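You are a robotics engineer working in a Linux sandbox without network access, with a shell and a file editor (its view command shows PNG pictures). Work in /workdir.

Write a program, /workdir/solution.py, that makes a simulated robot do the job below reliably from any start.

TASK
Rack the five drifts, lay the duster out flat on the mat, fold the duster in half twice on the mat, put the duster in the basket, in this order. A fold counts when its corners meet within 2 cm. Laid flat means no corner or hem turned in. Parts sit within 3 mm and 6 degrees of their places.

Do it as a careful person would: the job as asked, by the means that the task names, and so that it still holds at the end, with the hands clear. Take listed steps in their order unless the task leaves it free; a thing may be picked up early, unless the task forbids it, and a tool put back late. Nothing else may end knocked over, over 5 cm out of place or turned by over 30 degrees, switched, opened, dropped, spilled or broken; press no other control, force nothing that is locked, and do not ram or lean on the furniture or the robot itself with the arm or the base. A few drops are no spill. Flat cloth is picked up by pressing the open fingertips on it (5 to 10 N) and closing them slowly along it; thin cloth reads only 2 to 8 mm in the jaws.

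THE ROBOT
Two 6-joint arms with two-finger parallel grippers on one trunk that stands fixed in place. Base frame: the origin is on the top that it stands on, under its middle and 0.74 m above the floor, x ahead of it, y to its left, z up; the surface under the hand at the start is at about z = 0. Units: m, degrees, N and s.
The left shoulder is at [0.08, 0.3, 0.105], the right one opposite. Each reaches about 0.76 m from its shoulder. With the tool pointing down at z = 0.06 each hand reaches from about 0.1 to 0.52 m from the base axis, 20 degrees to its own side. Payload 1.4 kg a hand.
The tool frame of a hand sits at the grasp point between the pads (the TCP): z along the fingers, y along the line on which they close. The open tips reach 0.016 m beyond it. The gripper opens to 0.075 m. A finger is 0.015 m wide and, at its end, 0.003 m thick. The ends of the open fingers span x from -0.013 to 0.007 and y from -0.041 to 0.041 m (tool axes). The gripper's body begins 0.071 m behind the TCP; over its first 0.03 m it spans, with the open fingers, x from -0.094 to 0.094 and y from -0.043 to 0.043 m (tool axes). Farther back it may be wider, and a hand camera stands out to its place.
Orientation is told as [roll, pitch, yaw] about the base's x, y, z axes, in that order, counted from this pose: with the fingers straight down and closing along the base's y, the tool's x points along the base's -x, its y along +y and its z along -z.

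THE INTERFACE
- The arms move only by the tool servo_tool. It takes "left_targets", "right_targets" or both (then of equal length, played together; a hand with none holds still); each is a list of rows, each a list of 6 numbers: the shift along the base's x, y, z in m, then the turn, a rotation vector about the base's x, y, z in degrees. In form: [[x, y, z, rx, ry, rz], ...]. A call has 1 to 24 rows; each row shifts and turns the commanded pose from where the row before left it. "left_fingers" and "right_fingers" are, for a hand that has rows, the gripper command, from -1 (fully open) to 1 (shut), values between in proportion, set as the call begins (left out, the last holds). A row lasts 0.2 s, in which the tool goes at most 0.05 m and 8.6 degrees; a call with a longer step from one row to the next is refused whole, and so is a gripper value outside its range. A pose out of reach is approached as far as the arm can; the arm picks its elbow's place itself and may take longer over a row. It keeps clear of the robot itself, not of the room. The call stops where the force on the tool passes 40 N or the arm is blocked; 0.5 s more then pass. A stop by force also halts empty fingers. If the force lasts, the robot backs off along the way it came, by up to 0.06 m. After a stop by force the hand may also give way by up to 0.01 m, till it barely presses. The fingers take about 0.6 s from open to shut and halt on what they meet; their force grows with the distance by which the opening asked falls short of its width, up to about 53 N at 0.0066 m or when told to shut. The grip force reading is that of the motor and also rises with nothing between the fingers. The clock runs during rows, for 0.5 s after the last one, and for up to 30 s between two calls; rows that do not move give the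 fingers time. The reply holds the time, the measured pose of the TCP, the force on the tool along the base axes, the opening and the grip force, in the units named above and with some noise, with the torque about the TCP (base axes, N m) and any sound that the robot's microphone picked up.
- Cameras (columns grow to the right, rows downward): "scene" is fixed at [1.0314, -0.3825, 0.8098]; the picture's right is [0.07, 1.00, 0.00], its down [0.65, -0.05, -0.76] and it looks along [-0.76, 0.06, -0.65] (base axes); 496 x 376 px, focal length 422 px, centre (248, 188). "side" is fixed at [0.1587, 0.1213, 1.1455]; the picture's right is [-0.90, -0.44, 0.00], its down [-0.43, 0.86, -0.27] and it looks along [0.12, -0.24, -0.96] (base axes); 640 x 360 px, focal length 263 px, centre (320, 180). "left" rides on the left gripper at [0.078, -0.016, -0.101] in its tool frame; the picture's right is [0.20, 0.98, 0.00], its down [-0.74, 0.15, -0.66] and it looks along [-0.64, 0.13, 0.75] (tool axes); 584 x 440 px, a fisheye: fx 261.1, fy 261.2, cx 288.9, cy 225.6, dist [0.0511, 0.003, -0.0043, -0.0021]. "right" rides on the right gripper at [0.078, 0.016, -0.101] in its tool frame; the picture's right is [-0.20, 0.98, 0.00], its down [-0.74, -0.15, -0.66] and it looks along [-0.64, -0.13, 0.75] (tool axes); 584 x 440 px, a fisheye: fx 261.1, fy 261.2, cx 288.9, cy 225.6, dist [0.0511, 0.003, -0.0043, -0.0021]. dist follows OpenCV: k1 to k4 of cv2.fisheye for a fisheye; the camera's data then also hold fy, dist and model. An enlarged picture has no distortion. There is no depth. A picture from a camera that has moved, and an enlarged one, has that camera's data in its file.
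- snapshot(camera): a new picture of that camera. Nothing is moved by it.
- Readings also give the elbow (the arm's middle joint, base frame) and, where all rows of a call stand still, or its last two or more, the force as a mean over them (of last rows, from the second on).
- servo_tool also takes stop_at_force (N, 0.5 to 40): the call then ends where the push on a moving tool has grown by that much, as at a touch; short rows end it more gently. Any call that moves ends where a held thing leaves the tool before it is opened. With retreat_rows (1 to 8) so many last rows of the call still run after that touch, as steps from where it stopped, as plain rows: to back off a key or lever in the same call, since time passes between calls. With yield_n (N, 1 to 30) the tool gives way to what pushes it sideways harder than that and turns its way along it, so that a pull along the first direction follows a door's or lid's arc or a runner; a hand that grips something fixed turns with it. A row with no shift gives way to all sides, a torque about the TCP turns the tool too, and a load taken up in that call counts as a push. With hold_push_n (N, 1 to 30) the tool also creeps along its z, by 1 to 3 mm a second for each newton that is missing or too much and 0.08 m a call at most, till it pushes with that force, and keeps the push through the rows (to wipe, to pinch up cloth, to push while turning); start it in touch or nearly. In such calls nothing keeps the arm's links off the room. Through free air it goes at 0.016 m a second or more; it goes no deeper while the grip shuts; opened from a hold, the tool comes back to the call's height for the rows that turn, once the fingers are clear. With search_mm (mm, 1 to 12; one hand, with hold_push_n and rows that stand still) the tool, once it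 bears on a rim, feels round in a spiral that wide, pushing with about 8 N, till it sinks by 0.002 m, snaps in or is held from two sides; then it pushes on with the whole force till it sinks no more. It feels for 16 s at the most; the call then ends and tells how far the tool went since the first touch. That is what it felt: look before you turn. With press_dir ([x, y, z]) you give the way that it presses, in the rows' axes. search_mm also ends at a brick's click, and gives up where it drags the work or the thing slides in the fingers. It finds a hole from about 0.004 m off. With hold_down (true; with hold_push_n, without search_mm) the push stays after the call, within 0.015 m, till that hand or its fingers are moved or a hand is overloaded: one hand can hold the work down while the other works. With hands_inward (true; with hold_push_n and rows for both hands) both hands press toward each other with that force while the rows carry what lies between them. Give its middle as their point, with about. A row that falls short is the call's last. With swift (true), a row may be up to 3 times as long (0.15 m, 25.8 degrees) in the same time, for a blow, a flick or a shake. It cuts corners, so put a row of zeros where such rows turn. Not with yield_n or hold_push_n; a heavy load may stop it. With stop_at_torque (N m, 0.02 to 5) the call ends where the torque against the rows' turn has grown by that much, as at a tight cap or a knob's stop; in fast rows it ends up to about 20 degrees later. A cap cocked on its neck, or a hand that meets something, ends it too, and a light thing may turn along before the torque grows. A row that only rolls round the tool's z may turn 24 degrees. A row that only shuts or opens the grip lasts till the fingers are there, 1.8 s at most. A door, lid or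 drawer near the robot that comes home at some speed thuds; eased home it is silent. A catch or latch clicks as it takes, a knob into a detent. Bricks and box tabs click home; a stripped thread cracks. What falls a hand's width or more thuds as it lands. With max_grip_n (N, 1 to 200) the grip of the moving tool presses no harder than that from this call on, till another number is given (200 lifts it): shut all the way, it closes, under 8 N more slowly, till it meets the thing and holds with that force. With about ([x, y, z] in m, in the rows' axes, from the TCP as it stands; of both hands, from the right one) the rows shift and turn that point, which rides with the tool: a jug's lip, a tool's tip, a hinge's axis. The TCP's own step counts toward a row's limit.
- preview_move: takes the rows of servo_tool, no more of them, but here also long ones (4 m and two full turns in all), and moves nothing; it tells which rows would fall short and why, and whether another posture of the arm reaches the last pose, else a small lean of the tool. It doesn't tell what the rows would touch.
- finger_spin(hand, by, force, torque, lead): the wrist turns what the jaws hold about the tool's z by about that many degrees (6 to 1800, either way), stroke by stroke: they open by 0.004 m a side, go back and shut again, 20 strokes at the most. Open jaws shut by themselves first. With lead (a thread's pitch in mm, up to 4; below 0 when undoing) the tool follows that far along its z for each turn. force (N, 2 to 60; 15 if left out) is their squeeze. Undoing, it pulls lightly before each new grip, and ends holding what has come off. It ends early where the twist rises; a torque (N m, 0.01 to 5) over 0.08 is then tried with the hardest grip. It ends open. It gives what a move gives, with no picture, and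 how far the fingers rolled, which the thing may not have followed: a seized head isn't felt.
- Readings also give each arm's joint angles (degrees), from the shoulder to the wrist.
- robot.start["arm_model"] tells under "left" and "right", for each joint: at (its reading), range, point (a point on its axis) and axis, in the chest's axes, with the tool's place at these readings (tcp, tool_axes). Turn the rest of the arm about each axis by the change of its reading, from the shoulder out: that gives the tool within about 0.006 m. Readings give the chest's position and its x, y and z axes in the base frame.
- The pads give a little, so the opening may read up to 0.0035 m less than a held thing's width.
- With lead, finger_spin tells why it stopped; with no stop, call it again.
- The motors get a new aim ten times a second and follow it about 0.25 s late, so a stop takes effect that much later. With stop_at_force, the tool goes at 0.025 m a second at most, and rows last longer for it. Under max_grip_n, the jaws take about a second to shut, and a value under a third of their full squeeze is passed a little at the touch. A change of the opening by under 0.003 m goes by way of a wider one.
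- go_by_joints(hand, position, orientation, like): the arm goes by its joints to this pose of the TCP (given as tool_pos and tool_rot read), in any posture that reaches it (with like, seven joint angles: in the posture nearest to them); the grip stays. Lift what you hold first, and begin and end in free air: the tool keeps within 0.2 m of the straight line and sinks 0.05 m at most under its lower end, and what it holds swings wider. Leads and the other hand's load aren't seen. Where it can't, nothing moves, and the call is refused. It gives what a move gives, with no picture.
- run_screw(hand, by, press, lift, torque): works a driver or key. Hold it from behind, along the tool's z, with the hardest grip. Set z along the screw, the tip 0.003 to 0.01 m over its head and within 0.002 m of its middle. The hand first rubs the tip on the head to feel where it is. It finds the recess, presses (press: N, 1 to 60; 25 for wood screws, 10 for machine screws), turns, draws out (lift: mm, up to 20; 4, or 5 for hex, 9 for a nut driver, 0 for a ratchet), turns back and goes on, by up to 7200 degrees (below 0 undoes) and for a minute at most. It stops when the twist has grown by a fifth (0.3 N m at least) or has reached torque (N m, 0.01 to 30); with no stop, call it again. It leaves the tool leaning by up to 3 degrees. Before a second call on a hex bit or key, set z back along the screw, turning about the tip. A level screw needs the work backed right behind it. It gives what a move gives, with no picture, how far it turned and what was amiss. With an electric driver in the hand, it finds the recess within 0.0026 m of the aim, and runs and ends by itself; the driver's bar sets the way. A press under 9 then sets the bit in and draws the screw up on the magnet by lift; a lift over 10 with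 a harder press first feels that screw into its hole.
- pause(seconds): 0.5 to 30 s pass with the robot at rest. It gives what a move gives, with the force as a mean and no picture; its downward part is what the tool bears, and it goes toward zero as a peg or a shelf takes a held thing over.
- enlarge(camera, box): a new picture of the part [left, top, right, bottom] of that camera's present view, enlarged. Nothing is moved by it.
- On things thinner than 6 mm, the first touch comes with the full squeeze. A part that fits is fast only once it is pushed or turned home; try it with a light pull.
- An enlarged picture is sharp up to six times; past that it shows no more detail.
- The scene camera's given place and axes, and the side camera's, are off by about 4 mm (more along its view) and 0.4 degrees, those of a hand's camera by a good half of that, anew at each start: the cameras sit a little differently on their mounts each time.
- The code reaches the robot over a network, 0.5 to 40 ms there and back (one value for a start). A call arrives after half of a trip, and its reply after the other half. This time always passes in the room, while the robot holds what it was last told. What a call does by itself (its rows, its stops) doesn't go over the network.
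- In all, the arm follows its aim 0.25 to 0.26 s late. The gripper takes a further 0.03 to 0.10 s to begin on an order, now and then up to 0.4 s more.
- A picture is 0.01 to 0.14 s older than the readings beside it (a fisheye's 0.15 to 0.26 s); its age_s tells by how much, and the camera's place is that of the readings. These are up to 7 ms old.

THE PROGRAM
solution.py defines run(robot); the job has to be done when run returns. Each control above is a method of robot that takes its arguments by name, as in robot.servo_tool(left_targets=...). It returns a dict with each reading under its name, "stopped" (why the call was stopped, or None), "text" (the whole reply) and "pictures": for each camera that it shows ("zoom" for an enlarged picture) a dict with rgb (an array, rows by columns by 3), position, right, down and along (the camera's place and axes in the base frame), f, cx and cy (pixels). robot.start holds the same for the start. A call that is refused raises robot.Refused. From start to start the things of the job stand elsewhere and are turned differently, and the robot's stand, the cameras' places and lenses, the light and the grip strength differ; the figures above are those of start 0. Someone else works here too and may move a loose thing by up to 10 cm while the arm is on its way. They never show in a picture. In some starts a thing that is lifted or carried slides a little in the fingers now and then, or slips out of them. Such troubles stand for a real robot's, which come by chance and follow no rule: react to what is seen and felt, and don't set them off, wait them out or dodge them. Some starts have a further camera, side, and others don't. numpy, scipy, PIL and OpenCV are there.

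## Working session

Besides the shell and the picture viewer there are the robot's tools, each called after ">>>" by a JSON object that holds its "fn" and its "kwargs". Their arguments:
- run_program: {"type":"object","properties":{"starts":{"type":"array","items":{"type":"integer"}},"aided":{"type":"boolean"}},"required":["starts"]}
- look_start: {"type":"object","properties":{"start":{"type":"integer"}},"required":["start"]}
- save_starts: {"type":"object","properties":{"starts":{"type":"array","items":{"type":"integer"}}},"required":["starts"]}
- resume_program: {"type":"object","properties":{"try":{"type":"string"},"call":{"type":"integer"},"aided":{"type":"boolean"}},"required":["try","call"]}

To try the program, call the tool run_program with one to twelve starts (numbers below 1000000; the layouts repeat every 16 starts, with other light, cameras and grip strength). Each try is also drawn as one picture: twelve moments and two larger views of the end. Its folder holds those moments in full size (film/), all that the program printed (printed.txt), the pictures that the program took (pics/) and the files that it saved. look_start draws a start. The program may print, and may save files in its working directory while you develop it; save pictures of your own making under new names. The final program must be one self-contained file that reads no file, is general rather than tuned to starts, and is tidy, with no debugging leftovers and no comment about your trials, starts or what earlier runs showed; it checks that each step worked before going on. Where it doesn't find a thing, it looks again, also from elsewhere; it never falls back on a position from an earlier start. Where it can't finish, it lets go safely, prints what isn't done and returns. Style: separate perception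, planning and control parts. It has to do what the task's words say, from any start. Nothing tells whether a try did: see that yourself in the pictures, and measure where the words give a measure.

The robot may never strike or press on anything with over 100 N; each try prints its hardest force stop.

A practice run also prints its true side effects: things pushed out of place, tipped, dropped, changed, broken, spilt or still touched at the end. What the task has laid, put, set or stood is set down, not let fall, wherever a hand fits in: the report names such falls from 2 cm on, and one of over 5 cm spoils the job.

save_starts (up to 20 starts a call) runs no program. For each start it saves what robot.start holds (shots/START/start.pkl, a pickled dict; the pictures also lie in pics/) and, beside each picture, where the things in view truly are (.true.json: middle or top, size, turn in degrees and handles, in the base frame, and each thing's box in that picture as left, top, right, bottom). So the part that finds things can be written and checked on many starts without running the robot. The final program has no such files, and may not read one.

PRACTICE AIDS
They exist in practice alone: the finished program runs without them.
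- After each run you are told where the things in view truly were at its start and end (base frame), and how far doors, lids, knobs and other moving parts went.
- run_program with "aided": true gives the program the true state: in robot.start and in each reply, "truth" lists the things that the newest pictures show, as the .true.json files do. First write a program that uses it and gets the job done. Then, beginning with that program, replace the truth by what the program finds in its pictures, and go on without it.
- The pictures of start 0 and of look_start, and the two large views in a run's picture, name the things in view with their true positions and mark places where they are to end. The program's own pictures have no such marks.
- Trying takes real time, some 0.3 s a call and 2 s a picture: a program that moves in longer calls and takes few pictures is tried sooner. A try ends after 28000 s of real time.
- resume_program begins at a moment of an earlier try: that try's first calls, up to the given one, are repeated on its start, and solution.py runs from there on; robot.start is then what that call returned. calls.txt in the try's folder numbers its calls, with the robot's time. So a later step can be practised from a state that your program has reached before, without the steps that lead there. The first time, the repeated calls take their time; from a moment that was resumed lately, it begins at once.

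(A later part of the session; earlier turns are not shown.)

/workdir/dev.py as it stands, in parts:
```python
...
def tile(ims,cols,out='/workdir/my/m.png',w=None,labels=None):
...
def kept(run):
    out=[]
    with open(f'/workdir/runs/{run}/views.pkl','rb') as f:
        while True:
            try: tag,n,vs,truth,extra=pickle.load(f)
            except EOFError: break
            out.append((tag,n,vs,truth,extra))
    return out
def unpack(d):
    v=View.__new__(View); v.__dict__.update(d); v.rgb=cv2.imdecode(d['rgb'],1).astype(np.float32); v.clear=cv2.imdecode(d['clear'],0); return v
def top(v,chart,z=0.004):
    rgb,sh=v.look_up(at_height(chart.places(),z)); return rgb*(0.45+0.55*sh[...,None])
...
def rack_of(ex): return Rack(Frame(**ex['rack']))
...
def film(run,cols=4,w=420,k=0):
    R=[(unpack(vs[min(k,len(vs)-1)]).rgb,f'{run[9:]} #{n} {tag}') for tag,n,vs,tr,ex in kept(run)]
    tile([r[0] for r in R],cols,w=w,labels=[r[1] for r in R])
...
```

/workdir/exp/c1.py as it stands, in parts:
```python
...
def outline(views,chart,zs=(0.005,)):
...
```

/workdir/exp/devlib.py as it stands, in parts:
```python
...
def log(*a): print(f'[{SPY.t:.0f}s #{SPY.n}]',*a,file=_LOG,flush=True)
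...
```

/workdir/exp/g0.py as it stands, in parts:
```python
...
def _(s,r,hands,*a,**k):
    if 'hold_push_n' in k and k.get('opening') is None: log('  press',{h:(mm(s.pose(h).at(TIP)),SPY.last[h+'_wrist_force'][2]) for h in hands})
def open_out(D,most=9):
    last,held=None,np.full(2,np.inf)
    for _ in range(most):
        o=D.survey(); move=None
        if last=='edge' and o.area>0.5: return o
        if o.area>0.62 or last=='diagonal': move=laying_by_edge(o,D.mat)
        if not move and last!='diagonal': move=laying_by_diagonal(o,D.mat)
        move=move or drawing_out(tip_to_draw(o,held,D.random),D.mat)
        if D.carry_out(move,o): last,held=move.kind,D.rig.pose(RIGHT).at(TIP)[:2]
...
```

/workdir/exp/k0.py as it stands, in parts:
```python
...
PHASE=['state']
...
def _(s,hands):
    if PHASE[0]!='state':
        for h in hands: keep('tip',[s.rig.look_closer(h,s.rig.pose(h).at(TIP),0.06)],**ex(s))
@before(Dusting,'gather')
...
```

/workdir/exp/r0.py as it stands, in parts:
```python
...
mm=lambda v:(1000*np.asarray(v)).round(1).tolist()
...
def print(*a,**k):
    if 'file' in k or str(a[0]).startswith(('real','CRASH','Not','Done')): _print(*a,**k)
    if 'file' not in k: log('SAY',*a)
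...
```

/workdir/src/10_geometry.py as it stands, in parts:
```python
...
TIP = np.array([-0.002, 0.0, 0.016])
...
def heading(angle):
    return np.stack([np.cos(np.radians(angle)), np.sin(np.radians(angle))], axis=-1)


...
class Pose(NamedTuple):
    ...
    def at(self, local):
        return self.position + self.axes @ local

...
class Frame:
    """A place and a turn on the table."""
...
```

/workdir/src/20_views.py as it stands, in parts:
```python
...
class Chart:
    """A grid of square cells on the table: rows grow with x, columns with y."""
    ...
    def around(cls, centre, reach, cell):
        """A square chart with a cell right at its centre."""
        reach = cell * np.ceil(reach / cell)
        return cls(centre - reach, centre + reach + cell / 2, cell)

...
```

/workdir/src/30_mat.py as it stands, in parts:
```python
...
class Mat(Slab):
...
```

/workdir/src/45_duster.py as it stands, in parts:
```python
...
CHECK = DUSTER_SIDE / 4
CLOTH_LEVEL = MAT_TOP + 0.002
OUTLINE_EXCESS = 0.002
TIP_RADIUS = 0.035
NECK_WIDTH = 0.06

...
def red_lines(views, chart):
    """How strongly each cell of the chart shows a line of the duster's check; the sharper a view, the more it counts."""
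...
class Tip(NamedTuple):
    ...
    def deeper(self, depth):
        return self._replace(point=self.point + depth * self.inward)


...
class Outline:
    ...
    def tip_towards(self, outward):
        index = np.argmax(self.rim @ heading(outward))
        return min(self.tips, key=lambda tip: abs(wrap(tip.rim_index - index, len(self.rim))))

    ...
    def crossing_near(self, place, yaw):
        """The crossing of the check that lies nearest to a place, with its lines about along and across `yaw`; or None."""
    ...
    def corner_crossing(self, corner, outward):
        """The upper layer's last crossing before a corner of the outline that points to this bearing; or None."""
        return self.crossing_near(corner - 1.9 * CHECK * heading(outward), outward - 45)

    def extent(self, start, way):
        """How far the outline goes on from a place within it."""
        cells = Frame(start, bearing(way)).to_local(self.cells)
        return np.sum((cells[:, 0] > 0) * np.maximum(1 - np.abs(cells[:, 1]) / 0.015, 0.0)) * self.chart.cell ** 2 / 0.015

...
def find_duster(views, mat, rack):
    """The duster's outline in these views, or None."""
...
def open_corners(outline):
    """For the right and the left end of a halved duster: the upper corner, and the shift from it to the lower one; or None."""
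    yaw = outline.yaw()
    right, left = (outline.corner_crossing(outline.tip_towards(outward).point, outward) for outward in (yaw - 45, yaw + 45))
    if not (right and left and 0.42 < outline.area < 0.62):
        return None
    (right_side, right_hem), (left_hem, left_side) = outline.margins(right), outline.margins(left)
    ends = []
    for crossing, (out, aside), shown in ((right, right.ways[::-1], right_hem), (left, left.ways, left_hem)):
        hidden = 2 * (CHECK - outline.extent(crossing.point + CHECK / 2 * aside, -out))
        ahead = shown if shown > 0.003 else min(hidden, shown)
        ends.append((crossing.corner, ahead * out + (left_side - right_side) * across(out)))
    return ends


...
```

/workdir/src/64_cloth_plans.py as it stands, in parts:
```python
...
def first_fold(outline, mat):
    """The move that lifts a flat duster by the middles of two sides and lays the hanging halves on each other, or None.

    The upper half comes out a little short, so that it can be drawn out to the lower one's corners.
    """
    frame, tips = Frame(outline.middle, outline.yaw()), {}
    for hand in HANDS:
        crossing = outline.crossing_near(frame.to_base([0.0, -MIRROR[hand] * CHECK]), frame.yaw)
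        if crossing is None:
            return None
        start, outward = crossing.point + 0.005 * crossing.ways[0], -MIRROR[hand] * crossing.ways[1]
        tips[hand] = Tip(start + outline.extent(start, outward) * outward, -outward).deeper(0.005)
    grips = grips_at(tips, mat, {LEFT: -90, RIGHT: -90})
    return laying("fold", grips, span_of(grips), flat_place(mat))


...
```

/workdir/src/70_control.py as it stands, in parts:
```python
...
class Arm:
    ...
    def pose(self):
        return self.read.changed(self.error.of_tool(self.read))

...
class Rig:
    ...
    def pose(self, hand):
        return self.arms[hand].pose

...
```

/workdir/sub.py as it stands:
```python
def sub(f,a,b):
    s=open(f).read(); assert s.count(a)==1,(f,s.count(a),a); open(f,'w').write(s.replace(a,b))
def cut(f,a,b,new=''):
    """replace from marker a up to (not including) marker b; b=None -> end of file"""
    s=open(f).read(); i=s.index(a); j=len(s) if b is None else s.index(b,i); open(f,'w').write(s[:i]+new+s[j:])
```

```bash
cd /workdir && cat src/10_geometry.py src/20_views.py
```

```text
"""Racks five bearing drifts, lays a duster flat, folds it twice and puts it in a basket.

The parts of this file, in order: geometry, perception, planning, control and the job itself.
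Lengths are in metres and angles in degrees; places are in the robot's base frame.
"""
import copy
import itertools
import re
from dataclasses import dataclass
from typing import NamedTuple

import cv2
import numpy as np
from scipy import ndimage
from scipy.optimize import least_squares
from scipy.spatial.transform import Rotation

# ======================================================================================
# Geometry
# ======================================================================================

LEFT, RIGHT = HANDS = ("left", "right")
OTHER = {LEFT: RIGHT, RIGHT: LEFT}
UP = np.array([0.0, 0.0, 1.0])
FINGERS_DOWN = np.diag([-1.0, 1.0, -1.0])

FOOT = {LEFT: np.array([0.06, 0.3]), RIGHT: np.array([0.06, -0.3])}
MIRROR = {LEFT: -1.0, RIGHT: 1.0}
SHOULDER_OUT, SHOULDER_UP = 0.02, 0.105
UPPER_ARM, FOREARM, WRIST_LINK = 0.264, 0.2523, 0.074
FOREARM_CRANK = np.radians(13.77)
WRIST_IN_TOOL = np.array([-0.044, 0.0, -0.1663])
JOINT_LOW = np.array([-148.0, -88.0, 33.0, -88.0, 2.0, -118.0])
JOINT_HIGH = np.array([173.0, 118.0, 175.0, 88.0, 178.0, 118.0])
JAW_SPAN = 0.075
TIP = np.array([-0.002, 0.0, 0.016])


def unit(v):
    v = np.asarray(v, float)
    return v / np.maximum(np.linalg.norm(v, axis=-1, keepdims=True), 1e-12)


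def length(v):
    return np.linalg.norm(v, axis=-1)


def dot(a, b):
    return np.sum(a * b, axis=-1)


def column(values):
    return np.asarray(values, float)[..., None]


def at_height(xy, z):
    """The point or points xy, put at height z."""
    xy = np.asarray(xy, float)
    return np.stack(np.broadcast_arrays(xy[..., 0], xy[..., 1], z), axis=-1)


def bearing(v):
    return np.degrees(np.arctan2(np.asarray(v)[..., 1], np.asarray(v)[..., 0]))


def heading(angle):
    return np.stack([np.cos(np.radians(angle)), np.sin(np.radians(angle))], axis=-1)


def across(v):
    """The level vector or vectors v, turned a quarter turn to the left."""
    return np.stack([-v[..., 1], v[..., 0]], axis=-1)


def wrap(angle, period=360.0):
    return (angle + period / 2) % period - period / 2


def turn(rotvec):
    """The rotation matrix for a rotation vector, or for each of many."""
    rotvec = np.asarray(rotvec, float)
    return Rotation.from_rotvec(rotvec.reshape(-1, 3), degrees=True).as_matrix().reshape(rotvec.shape + (3,))


def turn_between(start, end):
    return Rotation.from_matrix(end @ np.swapaxes(start, -1, -2)).as_rotvec(degrees=True)


def leaning(lean, towards):
    """The turn that swings downward fingers by `lean` towards the bearing `towards`."""
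    return turn(column(lean) * at_height(-across(heading(towards)), 0.0))


def attitude(yaw, lean=0.0):
    """Tool axes with a level closing line, the fingers leaning towards the bearing `yaw`."""
    return leaning(lean, yaw) @ turn(column(yaw) * UP) @ FINGERS_DOWN


def arm_bearing(hand, point):
    return bearing(np.asarray(point)[..., :2] - FOOT[hand])


class Pose(NamedTuple):
    """A tool's place and its axes as columns; both may be stacks of many."""
    position: np.ndarray
    axes: np.ndarray

    @classmethod
    def placing(cls, local, point, axes):
        """The pose with these axes that puts the point `local` of the tool at `point`."""
        return cls(point - axes @ local, axes)

    @classmethod
    def stacked(cls, poses):
        return cls(*map(np.array, zip(*poses)))

    def item(self, index):
        return Pose(self.position[index], self.axes[index])

    def at(self, local):
        return self.position + self.axes @ local

    def to_local(self, points):
        return (points - self.position) @ self.axes

    def moved(self, shift):
        return Pose(self.position + shift, self.axes)

    def changed(self, step):
        """The pose after a step: a shift, then a rotation vector."""
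        return Pose(self.position + step[..., :3], turn(step[..., 3:]) @ self.axes)

    def step_to(self, other):
        return np.concatenate([other.position - self.position, turn_between(self.axes, other.axes)], axis=-1)


@dataclass
class Frame:
    """A place and a turn on the table."""
    centre: np.ndarray
    yaw: float

    def to_base(self, local):
        local = np.asarray(local, float)
        axis = heading(self.yaw)
        return self.centre + local[..., :1] * axis + local[..., 1:2] * across(axis)

    def to_local(self, points):
        axis = heading(self.yaw)
        return (np.asarray(points)[..., :2] - self.centre) @ np.stack([axis, across(axis)], axis=1)

    def corners(self, size):
        """The corners of a rectangle of this size, anticlockwise."""
        return self.to_base(np.array([[-1, -1], [1, -1], [1, 1], [-1, 1]]) * np.asarray(size) / 2)


def joint_angles(hand, pose):
    """The six joint angles for a tool pose; the elbow is straight where the arm is too short."""
    wrist, fingers = pose.at(WRIST_IN_TOOL), pose.axes[..., 2]
    out = at_height(unit(wrist[..., :2] - FOOT[hand]), 0.0)
    pitch = np.arctan2(dot(fingers, out), fingers[..., 2]) % (2 * np.pi)
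    side = np.arcsin(np.clip(dot(fingers[..., :2], across(out)), -1, 1))
    r = length(wrist[..., :2] - FOOT[hand]) - SHOULDER_OUT - WRIST_LINK * np.sin(pitch)
    h = wrist[..., 2] - SHOULDER_UP - WRIST_LINK * np.cos(pitch)
    bend = np.arccos(np.clip((r * r + h * h - UPPER_ARM ** 2 - FOREARM ** 2) / (2 * UPPER_ARM * FOREARM), -1, 1))
    shoulder = np.arctan2(r, h) - np.arctan2(FOREARM * np.sin(bend), UPPER_ARM + FOREARM * np.cos(bend))
    elbow = bend + FOREARM_CRANK
    unrolled = column(np.cos(pitch)) * out - column(np.sin(pitch)) * UP
    roll = np.arctan2(-dot(unrolled, pose.axes[..., 1]), dot(unrolled, pose.axes[..., 0]))
    sign = MIRROR[hand]
    angles = (sign * np.radians(bearing(out)), shoulder, elbow, pitch - shoulder - elbow,
              np.pi / 2 - sign * side, sign * roll)
    return np.degrees(np.stack(angles, axis=-1))


def arm_shape(hand, angles):
    """For six joint angles: the shoulder, the elbow and two points of the wrist, and the tool's pose."""
    sign = MIRROR[hand]
    out = at_height(heading(sign * np.asarray(angles)[..., 0]), 0.0)
    _, shoulder, elbow, nod, side, roll = column(np.moveaxis(np.radians(angles), -1, 0))
    pitch, side = shoulder + elbow + nod, sign * (np.pi / 2 - side)
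    points = [at_height(FOOT[hand], SHOULDER_UP) + SHOULDER_OUT * out]
    for link, slope in ((UPPER_ARM, shoulder), (FOREARM, shoulder + elbow - FOREARM_CRANK), (WRIST_LINK, pitch)):
        points.append(points[-1] + link * (np.sin(slope) * out + np.cos(slope) * UP))
    z = np.cos(side) * unit(points[3] - points[2]) + np.sin(side) * at_height(across(out), 0.0)
    unrolled = np.cos(pitch) * out - np.sin(pitch) * UP
    x = np.cos(roll) * unrolled + np.sin(sign * roll) * np.cross(z, unrolled)
    return points, Pose.placing(WRIST_IN_TOOL, points[3], np.stack([x, np.cross(z, x), z], axis=-1))


def tool_pose(hand, angles):
    return arm_shape(hand, angles)[1]


def jacobian(hand, angles):
    """The tool's step for a degree of each joint, as columns."""
    return 100 * tool_pose(hand, angles).step_to(tool_pose(hand, angles + 0.01 * np.eye(6))).T


def joint_room(hand, pose):
    """How far the joint nearest to its end is from it; below zero for a pose out of reach."""
    angles = joint_angles(hand, pose)
    return np.minimum(angles - JOINT_LOW, JOINT_HIGH - angles).min(axis=-1)


HAND_BALLS = np.array([[0.09, 0.0, -0.116, 0.042], [0.03, 0.0, -0.145, 0.02], [-0.044, 0.0, -0.14, 0.04],
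                       *([x, y, -0.085, 0.032] for x in (-0.074, -0.02) for y in (-0.03, 0.03)),
                       [-0.03, 0.0, -0.035, 0.03], [0.0, 0.0, 0.0, 0.02]])
ARM_RADIUS, FOOT_RADIUS = 0.037, 0.058
TRUNK_BALLS = np.array([[0.0, 0.0, 0.02, 0.055], *([0.0, 0.0, z, 0.035] for z in np.arange(0.08, 0.6, 0.05))])


def balls_of(hand, pose):
    """Balls (x, y, z, radius) that cover the foot with the upper arm, the forearm with the wrist, and the hand."""
    points = arm_shape(hand, joint_angles(hand, pose))[0]
    points = [np.broadcast_to(at_height(FOOT[hand], 0.02), points[0].shape)] + points
    links = [np.linspace(a, b, count, axis=-2) for a, b, count in zip(points, points[1:], (3, 8, 6, 2))]
    upper, lower = (np.insert(np.concatenate(links[i:i + 2], axis=-2), 3, ARM_RADIUS, axis=-1) for i in (0, 2))
    upper[..., :4, 3] = FOOT_RADIUS
    gripper = np.stack([np.insert(pose.at(ball[:3]), 3, ball[3], axis=-1) for ball in HAND_BALLS], axis=-2)
    return upper, lower, gripper


def gap_between(balls, others):
    a, b = balls[..., :, None, :], others[..., None, :, :]
    return (length(a[..., :3] - b[..., :3]) - a[..., 3] - b[..., 3]).min(axis=(-1, -2))


def gap_to_body(hand, pose):
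    """The room between a hand and its own upper arm, or between the arm and the trunk."""
    upper, lower, gripper = balls_of(hand, pose)
    return np.minimum(gap_between(upper, gripper), gap_between(np.concatenate([lower, gripper], axis=-2), TRUNK_BALLS))


def gap_between_arms(poses):
    """The room between the two arms; the hands, whose corners stick out of their balls, count as closer."""
    left, right = (balls_of(hand, poses[hand]) for hand in HANDS)
    return np.minimum(gap_between(np.concatenate(left, axis=-2), np.concatenate(right, axis=-2)),
                      gap_between(left[2], right[2]) - 0.024)

# ======================================================================================
# Perception: pictures
# ======================================================================================


def box_points(xs, ys, zs):
    return np.array(list(itertools.product(xs, ys, zs)), float)


TRUNK_PARTS = [box_points((-0.05, 0.05), (-0.05, 0.05), (0.0, 0.06)), box_points((-0.02, 0.02), (-0.02, 0.02), (0.0, 1.0))]


def hand_parts(opening):
    """Corner points of the gripper's convex parts, in tool axes."""
    finger = np.vstack([box_points((-0.008, 0.004), (0.0, 0.003), (0.017,)),
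                        box_points((-0.085, 0.012), (0.0, 0.025), (-0.064,))]) + [0, opening / 2, 0]
    return [finger, finger * [1, -1, 1],
            box_points((-0.094, 0.002), (-0.066, 0.066), (-0.066, -0.1)),
            box_points((-0.078, -0.01), (-0.034, 0.034), (-0.1, -0.2))]


def camera_parts(hand):
    """Corner points of a hand's camera and of its stalk, in tool axes."""
    box = box_points((0.07, 0.108), (-0.004, 0.04), (-0.132, -0.094))
    stalk = np.vstack([box_points((-0.01,), (-0.01, 0.01), (-0.16, -0.145)), box_points((0.09,), (0.005, 0.025), (-0.14, -0.125))])
    return [corners * [1, MIRROR[hand], 1] for corners in (box, stalk)]


def points_within(corners, count=5):
    """Points on all the lines between the corners of a convex body."""
    first, second = np.triu_indices(len(corners), 1)
    return np.unique(np.linspace(corners[first], corners[second], count).reshape(-1, 3).round(4), axis=0)


@dataclass
class Chart:
    """A grid of square cells on the table: rows grow with x, columns with y."""
    low: np.ndarray
    high: np.ndarray
    cell: float

    @classmethod
    def around(cls, centre, reach, cell):
        """A square chart with a cell right at its centre."""
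        reach = cell * np.ceil(reach / cell)
        return cls(centre - reach, centre + reach + cell / 2, cell)

    def places(self):
        xs, ys = (np.arange(self.low[i], self.high[i], self.cell) for i in (0, 1))
        return np.stack(np.meshgrid(xs, ys, indexing="ij"), axis=-1)

    def place(self, pixels):
        return self.low + np.asarray(pixels, float)[..., ::-1] * self.cell

    def pixel(self, places):
        return ((np.asarray(places)[..., :2] - self.low) / self.cell)[..., ::-1]


def read_at(image, pixels):
    """The values of an image at pixels [..., (column, row)]; zero outside it."""
    shape = pixels.shape[:-1]
    grid = np.ascontiguousarray(pixels, np.float32).reshape(shape[0] if shape else 1, -1, 2)
    return cv2.remap(image.astype(np.float32), grid, None, cv2.INTER_LINEAR).reshape(shape + image.shape[2:])


def mean_over(image, window):
    """At each cell, the mean of the image over the window put there."""
    return cv2.filter2D(image.astype(np.float32), -1, window / window.sum(), borderType=cv2.BORDER_CONSTANT)


class View:
    """A picture with its camera's geometry."""

    def __init__(self, picture):
        self.rgb = np.asarray(picture["rgb"], np.float32)
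        self.position = np.array(picture["position"], float)
        axes = np.stack([picture["right"], picture["down"], picture["along"]], axis=1)
        self.axes = Rotation.from_matrix(axes).as_matrix()
        self.focal = np.array([picture["f"], picture.get("fy", picture["f"])])
        self.centre = np.array([picture["cx"], picture["cy"]]) - 0.5
        self.fisheye = picture.get("model") == "fisheye"
        self.clear = np.ones(self.rgb.shape[:2], np.uint8)
        self.off_axis = np.linspace(0.0, 1.5, 1501)
        if self.fisheye:
            self.radii = self.off_axis * np.polyval([*picture["dist"][::-1], 1.0], self.off_axis ** 2)
            rows, columns = np.indices(self.clear.shape)
            self.clear[np.hypot(columns - self.centre[0], rows - self.centre[1]) > 1.1 * self.focal[0]] = 0
        else:
            self.radii = np.tan(self.off_axis)

    def project(self, points):
        local = (np.asarray(points) - self.position) @ self.axes
        radius = np.interp(np.arctan2(length(local[..., :2]), local[..., 2]), self.off_axis, self.radii)
        return self.centre + self.focal * unit(local[..., :2]) * np.asarray(radius)[..., None]

    def rays(self, pixels):
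        flat = (np.asarray(pixels, float) - self.centre) / self.focal
        angle = np.asarray(np.interp(length(flat), self.radii, self.off_axis))[..., None]
        return np.concatenate([unit(flat) * np.sin(angle), np.cos(angle)], axis=-1) @ self.axes.T

    def on_level(self, pixels, z):
        """Where the rays through these pixels meet the level z."""
        return meet_level(self.position, self.rays(pixels), z)

    def look_up(self, points):
        """The colours at these points, and whether the picture shows them."""
        pixels = self.project(points)
        return read_at(self.rgb, pixels), read_at(self.clear, pixels) > 0.99

    def hide(self, parts, margin=4):
        """Marks what these convex bodies, each given by its corner points, cover in the picture."""
        for points in map(points_within, parts):
            points = points[unit(points - self.position) @ self.axes[:, 2] > 0.1]
            if len(points) > 2:
                hull = cv2.convexHull(self.project(points).round().astype(np.int32))
                cv2.fillConvexPoly(self.clear, hull, 0)
                cv2.polylines(self.clear, [hull], True, 0, 2 * margin)

    def camera_after(self, step, pivot):
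        """The camera's place and axes after a step that turns about `pivot`."""
        rotation = turn(step[3:])
        return pivot + step[:3] + rotation @ (self.position - pivot), rotation @ self.axes


def meet_level(origin, rays, z):
    return origin[:2] + rays[..., :2] * ((z - origin[2]) / np.minimum(rays[..., 2:], -1e-3))


def greenness(rgb):
    return (rgb[..., 1] - rgb[..., 0]) / (rgb[..., 1] + rgb[..., 0] + 8.0)


def yellowness(rgb):
    return (rgb[..., 0] - rgb[..., 2]) / (rgb[..., 0] + rgb[..., 2] + 8.0)


def arm_parts(hand, pose, opening, with_camera=True):
    """Corner points of convex bodies that cover an arm with its hand, in the base frame."""
    angles = joint_angles(hand, pose)
    joints = [at_height(FOOT[hand], 0.035)] + arm_shape(hand, angles)[0]
    cube = ARM_RADIUS * box_points((-1, 1), (-1, 1), (-1, 1)) @ turn(MIRROR[hand] * angles[0] * UP).T
    carried = hand_parts(opening) + (camera_parts(hand) if with_camera else [])
    return ([pose.position + corners @ pose.axes.T for corners in carried]
            + [np.vstack([a + cube, b + cube]) for a, b in zip(joints, joints[1:])])


def peak_offsets(scores, offsets):
    """For each row of scores, the offset of its peak (between samples) and the peak's height."""
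    best = np.clip(scores.argmax(axis=1), 1, scores.shape[1] - 2)
    before, top, after = (scores[np.arange(len(scores)), best + i] for i in (-1, 0, 1))
    between = np.clip(0.5 * (after - before) / np.maximum(2 * top - before - after, 1e-9), -1, 1)
    return offsets[best] + between * (offsets[1] - offsets[0]), top
```

```bash
cd /workdir && cat runs/043_start74/log.txt | cut -c1-220 | tail -20; python3 - <<'E'
from dev import *
for tag,n,vs,tr,ex in kept('043_start74'):
    if tag!='fold': continue
    mat=Mat(Frame(**ex['mat'])); views=[unpack(v) for v in vs]
    o=find_duster(views,mat,rack_of(ex))
    yaw=o.yaw(); print(n,o.area,yaw,tr['duster']['own_corners'])
    ch=Chart.around(o.middle,0.2,0.001)
    ims=[top(v,ch) for v in views]+[red_lines(views,ch)*2000+50]
    for outward in (yaw-45,yaw+45):
        t=o.tip_towards(outward).point
        print(t,o.corner_crossing(t,outward))
    tile(ims,3)
E
```

```text
[654s #43] STATE TRUE [[0.393, -0.429, 0.004], [0.397, -0.411, 0.004], [0.389, -0.102, 0.012], [0.411, -0.126, 0.016]] 0.49 0.023
[654s #43]   area 0.51 [159.9, 337.7] 01:18 23:33 open 0.49
[654s #45] Traceback (most recent call last):
  File "solution.py", line 2219, in run
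    try: main(Spy(robot))
         ~~~~^^^^^^^^^^^^
  File "solution.py", line 2336, in main
    D=setup(robot); D.fold(D.survey())
                    ~~~~~~^^^^^^^^^^^^
  File "solution.py", line 2293, in g
    f(s,*a,**k); return old(s,*a,**k)
                        ~~~^^^^^^^^^^
  File "solution.py", line 2120, in fold
    ends = need(open_corners(outline), "the first fold is out of shape")
  File "solution.py", line 1758, in need
    raise Mishap(trouble)
<run_path>.Mishap: the first fold is out of shape

[654s #45] SAY CRASH Mishap('the first fold is out of shape') [('main', 2336), ('g', 2293), ('fold', 2120), ('need', 1758)]
[654s #45] SAY real 71 cpu 6
43 0.5130046826222685 -4.023536981274576 [[0.393, -0.429, 0.004], [0.397, -0.411, 0.004], [0.389, -0.102, 0.012], [0.411, -0.126, 0.016]]
[ 0.4149 -0.4091] Crossing(point=array([ 0.3334, -0.271 ]), ways=array([[-0.0702, -0.9975],
       [ 0.9986, -0.0527]]))
[ 0.3924 -0.0971] None
```

View /workdir/my/m.png

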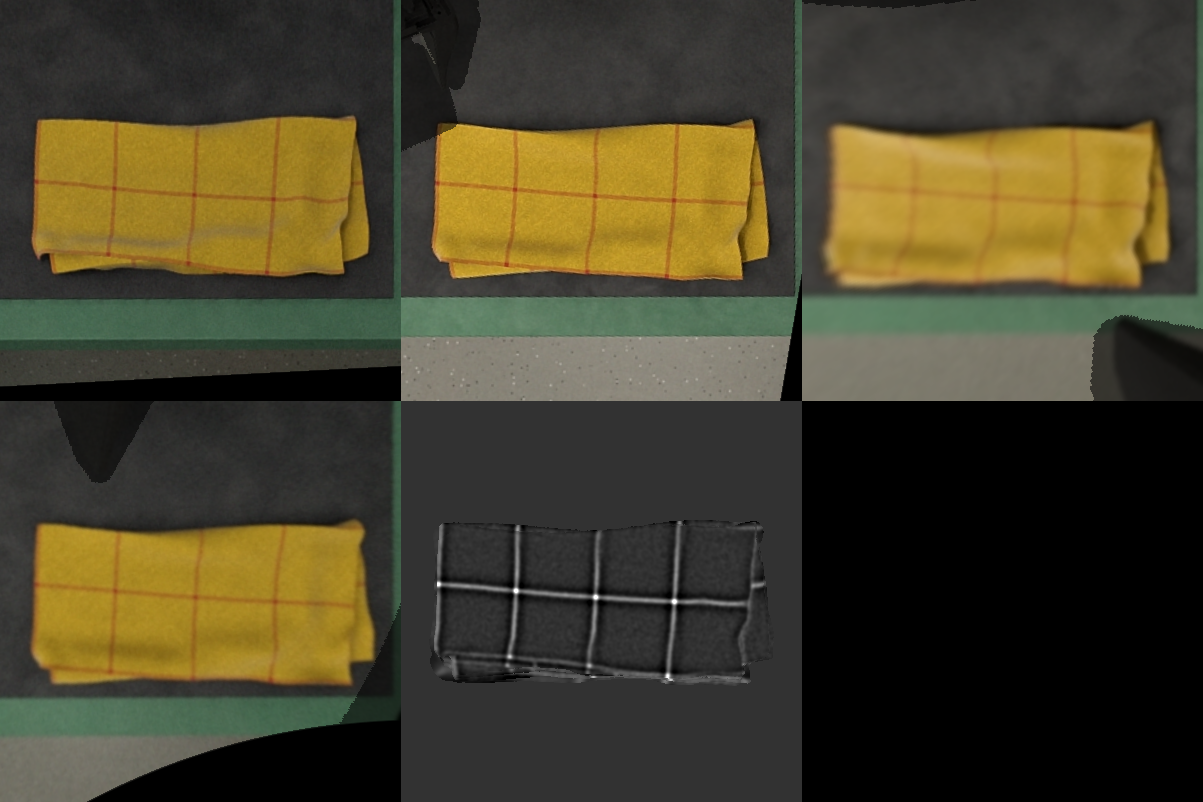

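```bash
cd /workdir && cat sub.py && python3 - <<'E'
from sub import *
sub('src/45_duster.py','''    right, left = (outline.corner_crossing(outline.tip_towards(outward).point, outward) for outward in (yaw - 45, yaw + 45))
''','''    right, left = (outline.crossing_near(outline.middle + CHECK * heading(yaw + 2 * side), yaw + side - 45) for side in (-45, 45))
''')
sub('src/45_duster.py','''hidden = 2 * (CHECK - outline.extent(crossing.point + CHECK / 2 * aside, -out))''','''hidden = 2 * (CHECK - outline.extent(crossing.point + CHECK / 2 * aside, -out)) - CREASE_TAKES''')
sub('src/45_duster.py','''OUTLINE_EXCESS = 0.002
''','''OUTLINE_EXCESS = 0.002
CREASE_TAKES = 0.01
''')
sub('src/64_cloth_plans.py','''-outward).deeper(0.005)''','''-outward).deeper(0.01)''')
E
python3 - <<'E'
from dev import *
for tag,n,vs,tr,ex in kept('043_start74'):
    if tag!='fold': continue
    mat=Mat(Frame(**ex['mat'])); views=[unpack(v) for v in vs]
    o=find_duster(views,mat,rack_of(ex))
    print(open_corners(o))
ims=[unpack(vs[0]).rgb for tag,n,vs,tr,ex in kept('043_start74') if tag=='tip']
tile(ims,3,w=400)
E
grep -v "File\|\^" runs/043_start74/log.txt | cut -c1-200 | head -20
```

```text
def sub(f,a,b):
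    s=open(f).read(); assert s.count(a)==1,(f,s.count(a),a); open(f,'w').write(s.replace(a,b))
def cut(f,a,b,new=''):
    """replace from marker a up to (not including) marker b; b=None -> end of file"""
    s=open(f).read(); i=s.index(a); j=len(s) if b is None else s.index(b,i); open(f,'w').write(s[:i]+new+s[j:])
[(Tip(point=array([ 0.398 , -0.4313]), inward=array([-0.6557,  0.755 ]), cover=0.25, rim_index=0), array([0.0118, 0.0173])), (Tip(point=array([ 0.4173, -0.1193]), inward=array([-0.7434, -0.6688]), cover=0.25, rim_index=0), array([-0.0093,  0.0186]))]
[606s #8] STATE TRUE [[0.444, -0.434, 0.001], [0.127, -0.421, 0.004], [0.143, -0.117, 0.004], [0.451, -0.119, 0.006]] 0.99 0.013
[606s #8]   area 1.04 [318.7, 322.0]  open 0.99 [([129.9, -416.6], 0.31), ([444.9, -428.6], 0.32), ([455.4, -118.1], 0.28), ([144.9, -115.1], 0.32)]
[606s #10] PHASE fold  open 0.99
[606s #10] MOVED fold True {'left': ([304.2, -136.7], -91, 15, 0.055, 14), 'right': ([294.7, -400.7], -93, 5, 0.055, 11)}
[620s #23]   press {'left': ([302.8, -134.9, 6.1], 6.4), 'right': ([296.1, -403.3, 7.3], 10.7)}
[624s #25]   shut {'left': (0.0, 30.1), 'right': (0.0023, 34.5)}
[631s #32]   press {'left': ([302.3, -143.9, 6.3], 5.8)}
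[639s #34]   shut {'left': (0.0023, 52.0)}
[654s #43] STATE TRUE [[0.393, -0.429, 0.004], [0.397, -0.411, 0.004], [0.389, -0.102, 0.012], [0.411, -0.126, 0.016]] 0.49 0.023
[654s #43]   area 0.51 [159.9, 337.7] 01:18 23:33 open 0.49
[654s #45] Traceback (most recent call last):
    try: main(Spy(robot))
    D=setup(robot); D.fold(D.survey())
    f(s,*a,**k); return old(s,*a,**k)
    ends = need(open_corners(outline), "the first fold is out of shape")
    raise Mishap(trouble)
<run_path>.Mishap: the first fold is out of shape

[654s #45] SAY CRASH Mishap('the first fold is out of shape') [('main', 2336), ('g', 2293), ('fold', 2120), ('need', 1758)]
[654s #45] SAY real 71 cpu 6
```

View /workdir/my/m.png

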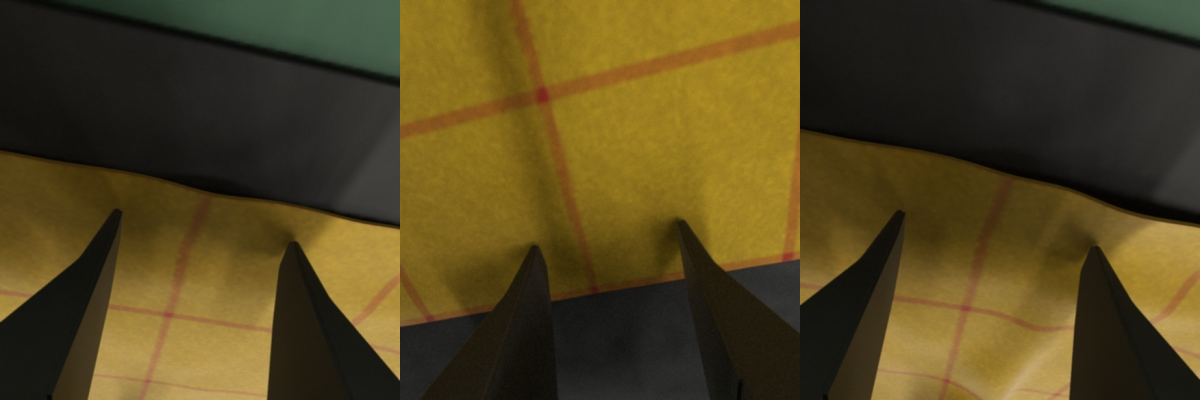

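```bash
cd /workdir && sed -n 95,240p src/30_mat.py; python3 - <<'E'
from dev import *
import glob
for f in sorted(glob.glob('runs/043_start74/pics/*left*.json'))[:6]: print(f)
print(open('runs/043_start74/calls.txt').read()[-4500:-1500])
E
```

```text
        return self.frame.to_base(self.SOCKETS[index])

    def edge_marks(self, view, search):
        marks = super().edge_marks(view, search)
        if search > FINE_SEARCH or self.filled.all():
            return marks
        return tuple(map(np.concatenate, zip(marks, self.bore_marks(view))))

    def bore_marks(self, view):
        """Marks like those of the edge, where the dark bores of the empty tubes meet their bright lips."""
        empty = np.repeat(np.flatnonzero(~self.filled), 20)
        normals = heading(18.0 * np.arange(len(empty)))
        points = at_height(self.socket(empty) + column(self.BORES[empty]) * normals, self.BORE_TOP)
        offsets, outward = np.arange(-0.004, 0.004, 0.0002), at_height(normals, 0.0)
        rgb, shown = view.look_up(points[:, None] + column(offsets) * outward[:, None])
        rise = ndimage.gaussian_filter1d(np.log(rgb[..., 0] + 5.0), 2.5, axis=1, order=1)
        offset, strength = peak_offsets(rise * is_wood(rgb), offsets)
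        sight = view.position - points
        good = (strength > 0.03) & shown.all(axis=1) & (dot(sight, outward) < 0.8 * sight[:, 2])
        return view.project(points + column(offset) * outward)[good], points[good], normals[good]


def rectangle_rim(frame, size, count=24):
    """Points along a rectangle's sides, and the outward normals there."""
    corners = frame.corners(size)
    sides = np.roll(corners, -1, axis=0) - corners
    share = column(np.linspace(0.04, 0.96, count))
    return (corners[:, None] + share * sides[:, None]).reshape(-1, 2), np.repeat(-across(unit(sides)), count, axis=0)


def edge_gaps(origin, rays, points, normals):
    """How far outside the edges through `points` these rays pass."""
    return dot(meet_level(origin, rays, points[:, 2:]) - points[:, :2], normals)


def rough_frame(views, slab, chart):
    """Where within the chart these pictures show a rectangle like the slab on the table, or None."""
    sights = [view.look_up(at_height(chart.places(), z)) for view in views for z in (0.0, slab.top)]
    bare = np.any([shown & is_table(rgb) for rgb, shown in sights], axis=0)
    evidence = np.where(bare, -1.0, np.any([shown & slab.has_colour(rgb) for rgb, shown in sights], axis=0))
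    window = Chart.around(np.zeros(2), length(slab.size) / 2 + 6 * chart.cell, chart.cell).places()
    candidates = []
    for yaw in range(-90, 90, 5):
        beyond = type(slab)(Frame(np.zeros(2), yaw)).beyond(window) / chart.cell
        inner, outer = np.abs(beyond + 2.4) < 2.4, np.abs(beyond - 2.4) < 2.4
        _, top, _, pixel = cv2.minMaxLoc(mean_over(evidence, inner) - mean_over(evidence, outer))
        candidates.append((top, Frame(chart.place(pixel), float(yaw))))
    top, frame = max(candidates, key=lambda candidate: candidate[0])
    return frame if top > 0.7 else None


def find_slab(kind, view, chart):
    """The slab of this kind as the picture shows it within the chart, or None."""
    frame = rough_frame([view], kind(None), chart)
    if frame is None:
        return None
    slabs = [kind(Frame(frame.centre, wrap(frame.yaw + quarter, kind.period))) for quarter in range(0, kind.period, 90)]
    support = [slab.fit_to(view, 5 * chart.cell) for slab in slabs]
    return slabs[np.argmax(support)] if max(support) >= 20 else None


def find_basket(views, mat):
    frame = rough_frame(views, Basket(None), Chart.around(mat.frame.centre + [0.04, 0.42], 0.3, 0.004))
    return frame and Basket(frame)


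def tie(view, slab, pivot, guess, spread):
    """Corrects a view's pose by the edges of a slab.

    The correction is a step about `pivot`, expected to be `guess` with the covariance `spread`.
    Returns the step found and its covariance.
    """
    as_read = copy.copy(view)
    root = np.linalg.cholesky(spread)
    x, doubt = np.zeros(6), np.eye(6)
    rounds = ((0.045, 5.0), (0.014, 2.0), (FINE_SEARCH, 1.0))
    for search, scale in rounds[0 if np.diag(spread)[3:].max() > 1.0 else 1:]:
        view.position, view.axes = as_read.camera_after(guess + root @ x, pivot)
        pixels, points, normals = slab.edge_marks(view, search)
        if len(pixels) < 8:
            x, doubt = np.zeros(6), np.eye(6)
            break
        rays = view.rays(pixels) @ view.axes
        along, outward = (view.project(points + at_height(0.001 * way, 0.0)) - view.project(points)
                          for way in (across(normals), normals))
        weight = 2000 * np.minimum(np.abs(dot(outward, across(unit(along)))), 1.0)

        def misfit(x):
            position, axes = as_read.camera_after(guess + root @ x, pivot)
            gaps = weight * edge_gaps(position, rays @ axes.T, points, normals)
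            return np.append(np.sign(gaps) * scale * np.sqrt(np.log1p((gaps / scale) ** 2)), x)

        fit = least_squares(misfit, x, method="lm", max_nfev=150)
        x, doubt = fit.x, np.linalg.inv(0.25 * fit.jac.T @ fit.jac + 0.75 * np.eye(6))
    view.position, view.axes = as_read.camera_after(guess + root @ x, pivot)
    return guess + root @ x, root @ doubt @ root.T


class ArmError:
    """A Kalman filter for the difference between an arm's readings and its true pose.

    Its values: the play of each joint, the offset of each joint, the sag of three joints,
    the shift of the foot, and the shift and turn of the hand's camera on its mount.
    """
    DOUBT = np.array([0.25, 0.25, 0.25, 0.3, 0.4, 0.3] + [1.0, 1.3, 1.3, 3.0, 3.0, 3.0] + [3.0, 3.0, 1.0]
                     + [0.01] * 3 + [0.002] * 3 + [0.25] * 3)

    def __init__(self, hand):
        self.hand = hand
        self.values = np.zeros(len(self.DOUBT))
        self.spread = np.diag(self.DOUBT ** 2)

    def effects(self, read):
        """The step of the tool's camera for a unit of each value, as columns."""
        angles = joint_angles(self.hand, read)
        joints = jacobian(self.hand, angles)
        points = np.array(arm_shape(self.hand, angles)[0])
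        load, shoulder, elbow = length(np.array([(points[3] + read.position) / 2, *points[:2]])[:, :2] - FOOT[self.hand])
        sag = joints[:, 1:4] * [load - shoulder, load - elbow, np.sin(np.radians(angles[1:4].sum()))]
        return np.hstack([joints, joints, sag, np.eye(6, 3), np.kron(np.eye(2), read.axes)])

    def of_tool(self, read):
        """The step from a tool pose as it is read to the true one."""
        return self.effects(read)[:, :-6] @ self.values[:-6]

    def forget_play(self, travel):
        """Accounts for the joints having moved by `travel`."""
        kept = np.append(np.exp(-travel / 4.0), np.ones(len(self.DOUBT) - 6))
        self.values *= kept
        self.spread = np.outer(kept, kept) * self.spread + np.diag((1 - kept ** 2) * self.DOUBT ** 2)

    def loosen(self):
        """Accounts for the pictures being tied to another slab from now on."""
        self.spread = self.spread + np.diag((0.4 * self.DOUBT) ** 2)

    def learn(self, view, read, slab):
        """Corrects a view of the hand's camera, and learns from the correction."""
        effects = self.effects(read)
        guess, spread = effects @ self.values, effects @ self.spread @ effects.T
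        if slab is None:
            view.position, view.axes = view.camera_after(guess, read.position)
            return
        step, left_over = tie(view, slab, read.position, guess, spread)
        gain = self.spread @ effects.T @ np.linalg.inv(spread)
        self.values = self.values + gain @ (step - guess)
        self.spread = self.spread - gain @ (spread - left_over) @ gain.T
runs/043_start74/pics/468_left.json
runs/043_start74/pics/473_left.json
runs/043_start74/pics/480_left.json
runs/043_start74/pics/491_left.json
runs/043_start74/pics/504_left.json
 s enlarge
253 345.2 s snapshot
254 345.2 s snapshot
255 345.7 s snapshot
256 345.7 s snapshot
257 351.7 s servo_tool
258 355.1 s servo_tool
259 355.1 s snapshot
260 355.1 s snapshot
261 355.1 s enlarge
262 356.7 s servo_tool
263 357.9 s servo_tool
264 359.6 s servo_tool
265 361.1 s servo_tool
266 367.6 s servo_tool
267 369.0 s servo_tool
268 373.4 s servo_tool
269 378.4 s servo_tool
270 379.9 s servo_tool
271 382.4 s servo_tool
272 386.9 s servo_tool
273 386.9 s enlarge
274 386.9 s enlarge
275 386.9 s snapshot
276 387.0 s snapshot
277 387.4 s snapshot
278 387.5 s snapshot
279 391.6 s servo_tool
280 391.6 s snapshot
281 391.6 s snapshot
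282 391.6 s enlarge
283 393.1 s servo_tool
284 394.2 s servo_tool
285 395.5 s servo_tool
286 397.3 s servo_tool
287 398.8 s servo_tool
288 401.7 s servo_tool
289 403.1 s servo_tool
290 406.0 s servo_tool
291 409.0 s servo_tool
292 412.7 s servo_tool
293 415.3 s servo_tool
294 417.2 s servo_tool
295 419.4 s servo_tool
296 422.6 s servo_tool
297 422.6 s enlarge
298 422.6 s enlarge
299 422.6 s snapshot
300 422.7 s snapshot
301 423.1 s snapshot
302 423.1 s snapshot
303 428.9 s servo_tool
304 430.4 s servo_tool
305 430.4 s snapshot
306 430.5 s enlarge
307 431.9 s servo_tool
308 433.0 s servo_tool
309 434.5 s servo_tool
310 436.0 s servo_tool
311 440.3 s servo_tool
312 441.7 s servo_tool
313 447.0 s servo_tool
314 448.3 s servo_tool
315 453.7 s servo_tool
316 455.0 s servo_tool
317 456.7 s servo_tool
318 458.8 s servo_tool
319 462.6 s servo_tool
320 462.6 s enlarge
321 462.7 s enlarge
322 462.7 s snapshot
323 462.7 s snapshot
324 463.1 s snapshot
325 463.1 s snapshot
326 467.8 s servo_tool
327 467.8 s snapshot
328 467.8 s snapshot
329 467.8 s enlarge
330 469.5 s servo_tool
331 471.3 s servo_tool
332 472.8 s servo_tool
333 479.3 s servo_tool
334 480.8 s servo_tool
335 484.3 s servo_tool
336 488.1 s servo_tool
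337 489.2 s servo_tool
338 491.6 s servo_tool
339 496.0 s servo_tool
340 496.0 s enlarge
341 496.0 s enlarge
342 496.0 s snapshot
343 496.0 s snapshot
344 496.4 s snapshot
345 496.5 s snapshot
346 500.5 s servo_tool
347 500.5 s snapshot
348 500.6 s snapshot
349 500.6 s enlarge
350 502.2 s servo_tool
351 503.3 s servo_tool
352 504.4 s servo_tool
353 506.1 s servo_tool
354 507.6 s servo_tool
355 511.0 s servo_tool
356 512.6 s servo_tool
357 514.3 s servo_tool
358 519.1 s servo_tool
359 524.6 s servo_tool
360 525.9 s servo_tool
361 528.5 s servo_tool
362 531.7 s servo_tool
363 531.8 s enlarge
364 531.8 s enlarge
365 531.8 s snapshot
366 531.8 s snapshot
367 532.3 s snapshot
368 532.3 s snapshot
369 538.4 s servo_tool
370 540.0 s servo_tool
371 540.0 s snapshot
372 540.0 s snapshot
373 540.0 s enlarge
374 541.4 s servo_tool
375 542.5 s servo_tool
376 544.2 s servo_tool
377 545.8 s servo_tool
378 548.7 s servo_tool
379 550.0 s servo_tool
380 551.5 s servo_tool
381 555.9 s servo_tool
382 561.3 s servo_tool
383 562.2 s servo_tool
384 564.0 s servo_tool
385 566.1 s servo_tool
386 571.5 s servo_tool
387 573.4 s servo_tool
38
```

```bash
cd /workdir && python3 - <<'E'
from sub import *
sub('exp/g0.py','''log('  press',{h:(mm(s.pose(h).at(TIP)),SPY.last[h+'_wrist_force'][2]) for h in hands})''','''log('  press',{h:(mm(s.pose(h).at(TIP)),SPY.last[h+'_wrist_force'][2],tilt(s,h)) for h in hands})
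def tilt(rig,h): return round(float(np.degrees(rig.pose(h).axes[2,1])),1)''')
cut('exp/g0.py','def open_out',None)
sub('exp/k0.py','''    if PHASE[0]!='state':
        for h in hands: keep''','''    log('  down',{h:(mm(s.rig.pose(h).at(TIP)),tilt(s.rig,h)) for h in hands})
    if PHASE[0]!='state':
        for h in hands: keep''')
E
./mk r0 g0 k0 n1
```

```text
(no output)
```

>>> {"fn": "resume_program", "kwargs": {"try": "036_start74", "call": 411, "aided": true}}

```text
start 74: the program ran to its end; ended at 784 s after 147 calls; force stops 0; side effects: none; picture: runs/044_start74/film.png
truly, at the start (base frame, m): red bearing drift middle [0.448, -0.59, 0.025], turned -13.0 degrees; purple bearing drift middle [0.331, -0.599, 0.025], turned 35.0 degrees; blue bearing drift middle [0.282, -0.725, 0.025], turned -172.0 degrees; green bearing drift middle [0.322, -0.54, 0.025], turned 99.0 degrees; orange bearing drift middle [0.421, -0.654, 0.025], turned 47.0 degrees; duster middle [0.21, -0.313, 0.023], its own corners [[0.149, -0.327, 0.005], [0.118, -0.255, 0.009], [0.226, -0.354, 0.048], [0.298, -0.379, 0.004]], 23% lying open; mat top [0.22, -0.3, 0.003], turned 90.0 degrees; cloth basket top [0.304, 0.116, 0.004], turned 77.0 degrees; basket middle [0.304, 0.116, 0.02], turned 77.0 degrees; clipboard middle [-0.105, -0.72, 0.009], turned 176.0 degrees
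truly, at the end (base frame, m): red bearing drift middle [0.227, -0.683, 0.033], turned -38.0 degrees; purple bearing drift middle [0.227, -0.635, 0.033], turned 20.0 degrees; blue bearing drift middle [0.227, -0.587, 0.033], turned -172.0 degrees; green bearing drift middle [0.175, -0.663, 0.033], turned 69.0 degrees; orange bearing drift middle [0.175, -0.607, 0.033], turned 14.0 degrees; duster middle [0.341, -0.287, 0.006], its own corners [[0.409, -0.452, 0.004], [0.416, -0.438, 0.004], [0.4, -0.13, 0.011], [0.41, -0.14, 0.008]], 50% lying open; mat top [0.22, -0.3, 0.003], turned 90.0 degrees; cloth basket top [0.304, 0.116, 0.004], turned 77.0 degrees; basket middle [0.304, 0.116, 0.02], turned 77.0 degrees
real 233 cpu 17
```

```bash
cd /workdir && r=$(ls runs | tail -1); cut -c1-190 runs/$r/log.txt | grep -v -e drag -e "SAY real"; python3 - <<E
from dev import *
film('$r',cols=4,w=380)
E
```

```text
[606s #8] STATE TRUE [[0.444, -0.434, 0.001], [0.127, -0.421, 0.004], [0.143, -0.117, 0.004], [0.451, -0.119, 0.006]] 0.99 0.013
[606s #8]   area 1.04 [319.3, 320.0]  open 0.99 [([131.4, -416.6], 0.31), ([446.4, -428.6], 0.32), ([455.4, -118.1], 0.28), ([147.9, -112.1], 0.32)]
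[606s #10] PHASE fold  open 0.99
[606s #10] MOVED fold True {'left': ([303.5, -141.7], -91, 15, 0.055, 14), 'right': ([295.2, -396.1], -93, 10, 0.055, 15)}
[618s #18]   down {'left': ([303.1, -142.8, 7.7], 0.1), 'right': ([293.5, -393.9, 7.7], 0.0)}
[620s #23]   press {'left': ([302.5, -142.6, 7.1], 8.7, 0.6), 'right': ([294.7, -394.5, 7.5], 9.7, 0.1)}
[628s #25]   shut {'left': (0.002, 51.8), 'right': (0.002, 51.5)}
[642s #34] STATE TRUE [[0.413, -0.435, 0.006], [0.416, -0.438, 0.004], [0.399, -0.14, 0.009], [0.402, -0.128, 0.032]] 0.51 0.032
[642s #34]   area 0.52 [163.5, 318.0] 01:5 23:26 open 0.51
[642s #36]   OPEN 0 [-8.0, -12.2] true [3.0, -3.0, -2.0] upper err [2.5, 2.9]
[642s #36]   OPEN 1 [-10.4, -12.1] true [-3.0, -12.0, -23.0] upper err [12.3, 7.4]
[658s #44]   press {'right': ([385.2, -402.2, 6.7], 9.6, 0.3)}
[666s #51] STROKED {'right': ([387.5, -403.4], [-8.0, -12.2], [-8.7, -3.2])}
[672s #57] STATE TRUE [[0.397, -0.453, 0.004], [0.416, -0.439, 0.004], [0.398, -0.14, 0.01], [0.409, -0.14, 0.025]] 0.5 0.035
[672s #57]   area 0.52 [161.0, 331.2] 01:24 23:19 open 0.5
[672s #59]   OPEN 0 [13.5, -6.0] true [-19.0, -14.0, 0.0] upper err [-14.3, -10.1]
[672s #59]   OPEN 1 [-6.6, -3.7] true [-11.0, 0.0, -15.0] upper err [13.2, 4.2]
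[684s #65]   press {'right': ([373.8, -417.5, 6.7], 9.0, 0.3)}
[692s #72] STROKED {'right': ([376.7, -417.9], [13.5, -6.0], [-6.7, 1.8])}
[699s #78] STATE TRUE [[0.407, -0.454, 0.004], [0.416, -0.438, 0.004], [0.398, -0.14, 0.01], [0.409, -0.142, 0.023]] 0.5 0.035
[699s #78]   area 0.52 [159.5, 330.1] 01:18 23:17 open 0.5
[699s #80]   OPEN 0 [5.9, -1.5] true [-9.0, -16.0, 0.0] upper err [-4.4, -12.5]
[699s #80]   OPEN 1 [-6.9, -0.3] true [-11.0, 2.0, -13.0] upper err [15.9, 4.3]
[711s #86]   press {'right': ([385.7, -420.3, 6.4], 8.6, -0.1)}
[722s #96] STROKED {'right': ([385.6, -420.1], [5.9, -1.5], [-0.7, 2.1])}
[728s #102] STATE TRUE [[0.409, -0.452, 0.004], [0.416, -0.438, 0.004], [0.398, -0.14, 0.01], [0.409, -0.142, 0.022]] 0.5 0.035
[728s #102]   area 0.52 [160.2, 328.4] 01:16 23:16 open 0.5
[728s #104]   OPEN 0 [4.1, -1.1] true [-7.0, -14.0, 0.0] upper err [-2.5, -11.8]
[728s #104]   OPEN 1 [-7.3, -0.1] true [-11.0, 2.0, -12.0] upper err [16.1, 5.2]
[743s #112]   press {'right': ([393.8, -164.4, 6.5], 7.3, 0.0)}
[751s #119] STROKED {'right': ([395.3, -163.5], [-7.3, -0.1], [-2.3, 0.2])}
[758s #125] STATE TRUE [[0.409, -0.452, 0.004], [0.416, -0.438, 0.004], [0.398, -0.13, 0.012], [0.412, -0.141, 0.009]] 0.5 0.02
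[758s #125]   area 0.52 [160.2, 327.4] 01:16 23:18 open 0.5
[758s #127]   OPEN 0 [4.8, 3.2] true [-7.0, -14.0, 0.0] upper err [-2.6, -11.3]
[758s #127]   OPEN 1 [-6.5, 4.1] true [14.0, -11.0, -3.0] upper err [26.5, -6.3]
[770s #133]   press {'right': ([392.8, -165.6, 5.6], 8.2, -0.4)}
[777s #139] STROKED {'right': ([394.8, -163.2], [-6.5, 4.1], [-3.0, -2.7])}
[783s #145] STATE TRUE [[0.409, -0.452, 0.004], [0.416, -0.438, 0.004], [0.4, -0.13, 0.011], [0.41, -0.14, 0.008]] 0.5 0.02
[783s #145]   area 0.52 [160.6, 327.3] 01:16 23:14 open 0.5
[783s #147]   OPEN 0 [4.7, 2.7] true [-7.0, -14.0, 0.0] upper err [-2.3, -10.6]
[783s #147]   OPEN 1 [-6.4, 3.6] true [10.0, -10.0, -3.0] upper err [23.3, -4.6]
```

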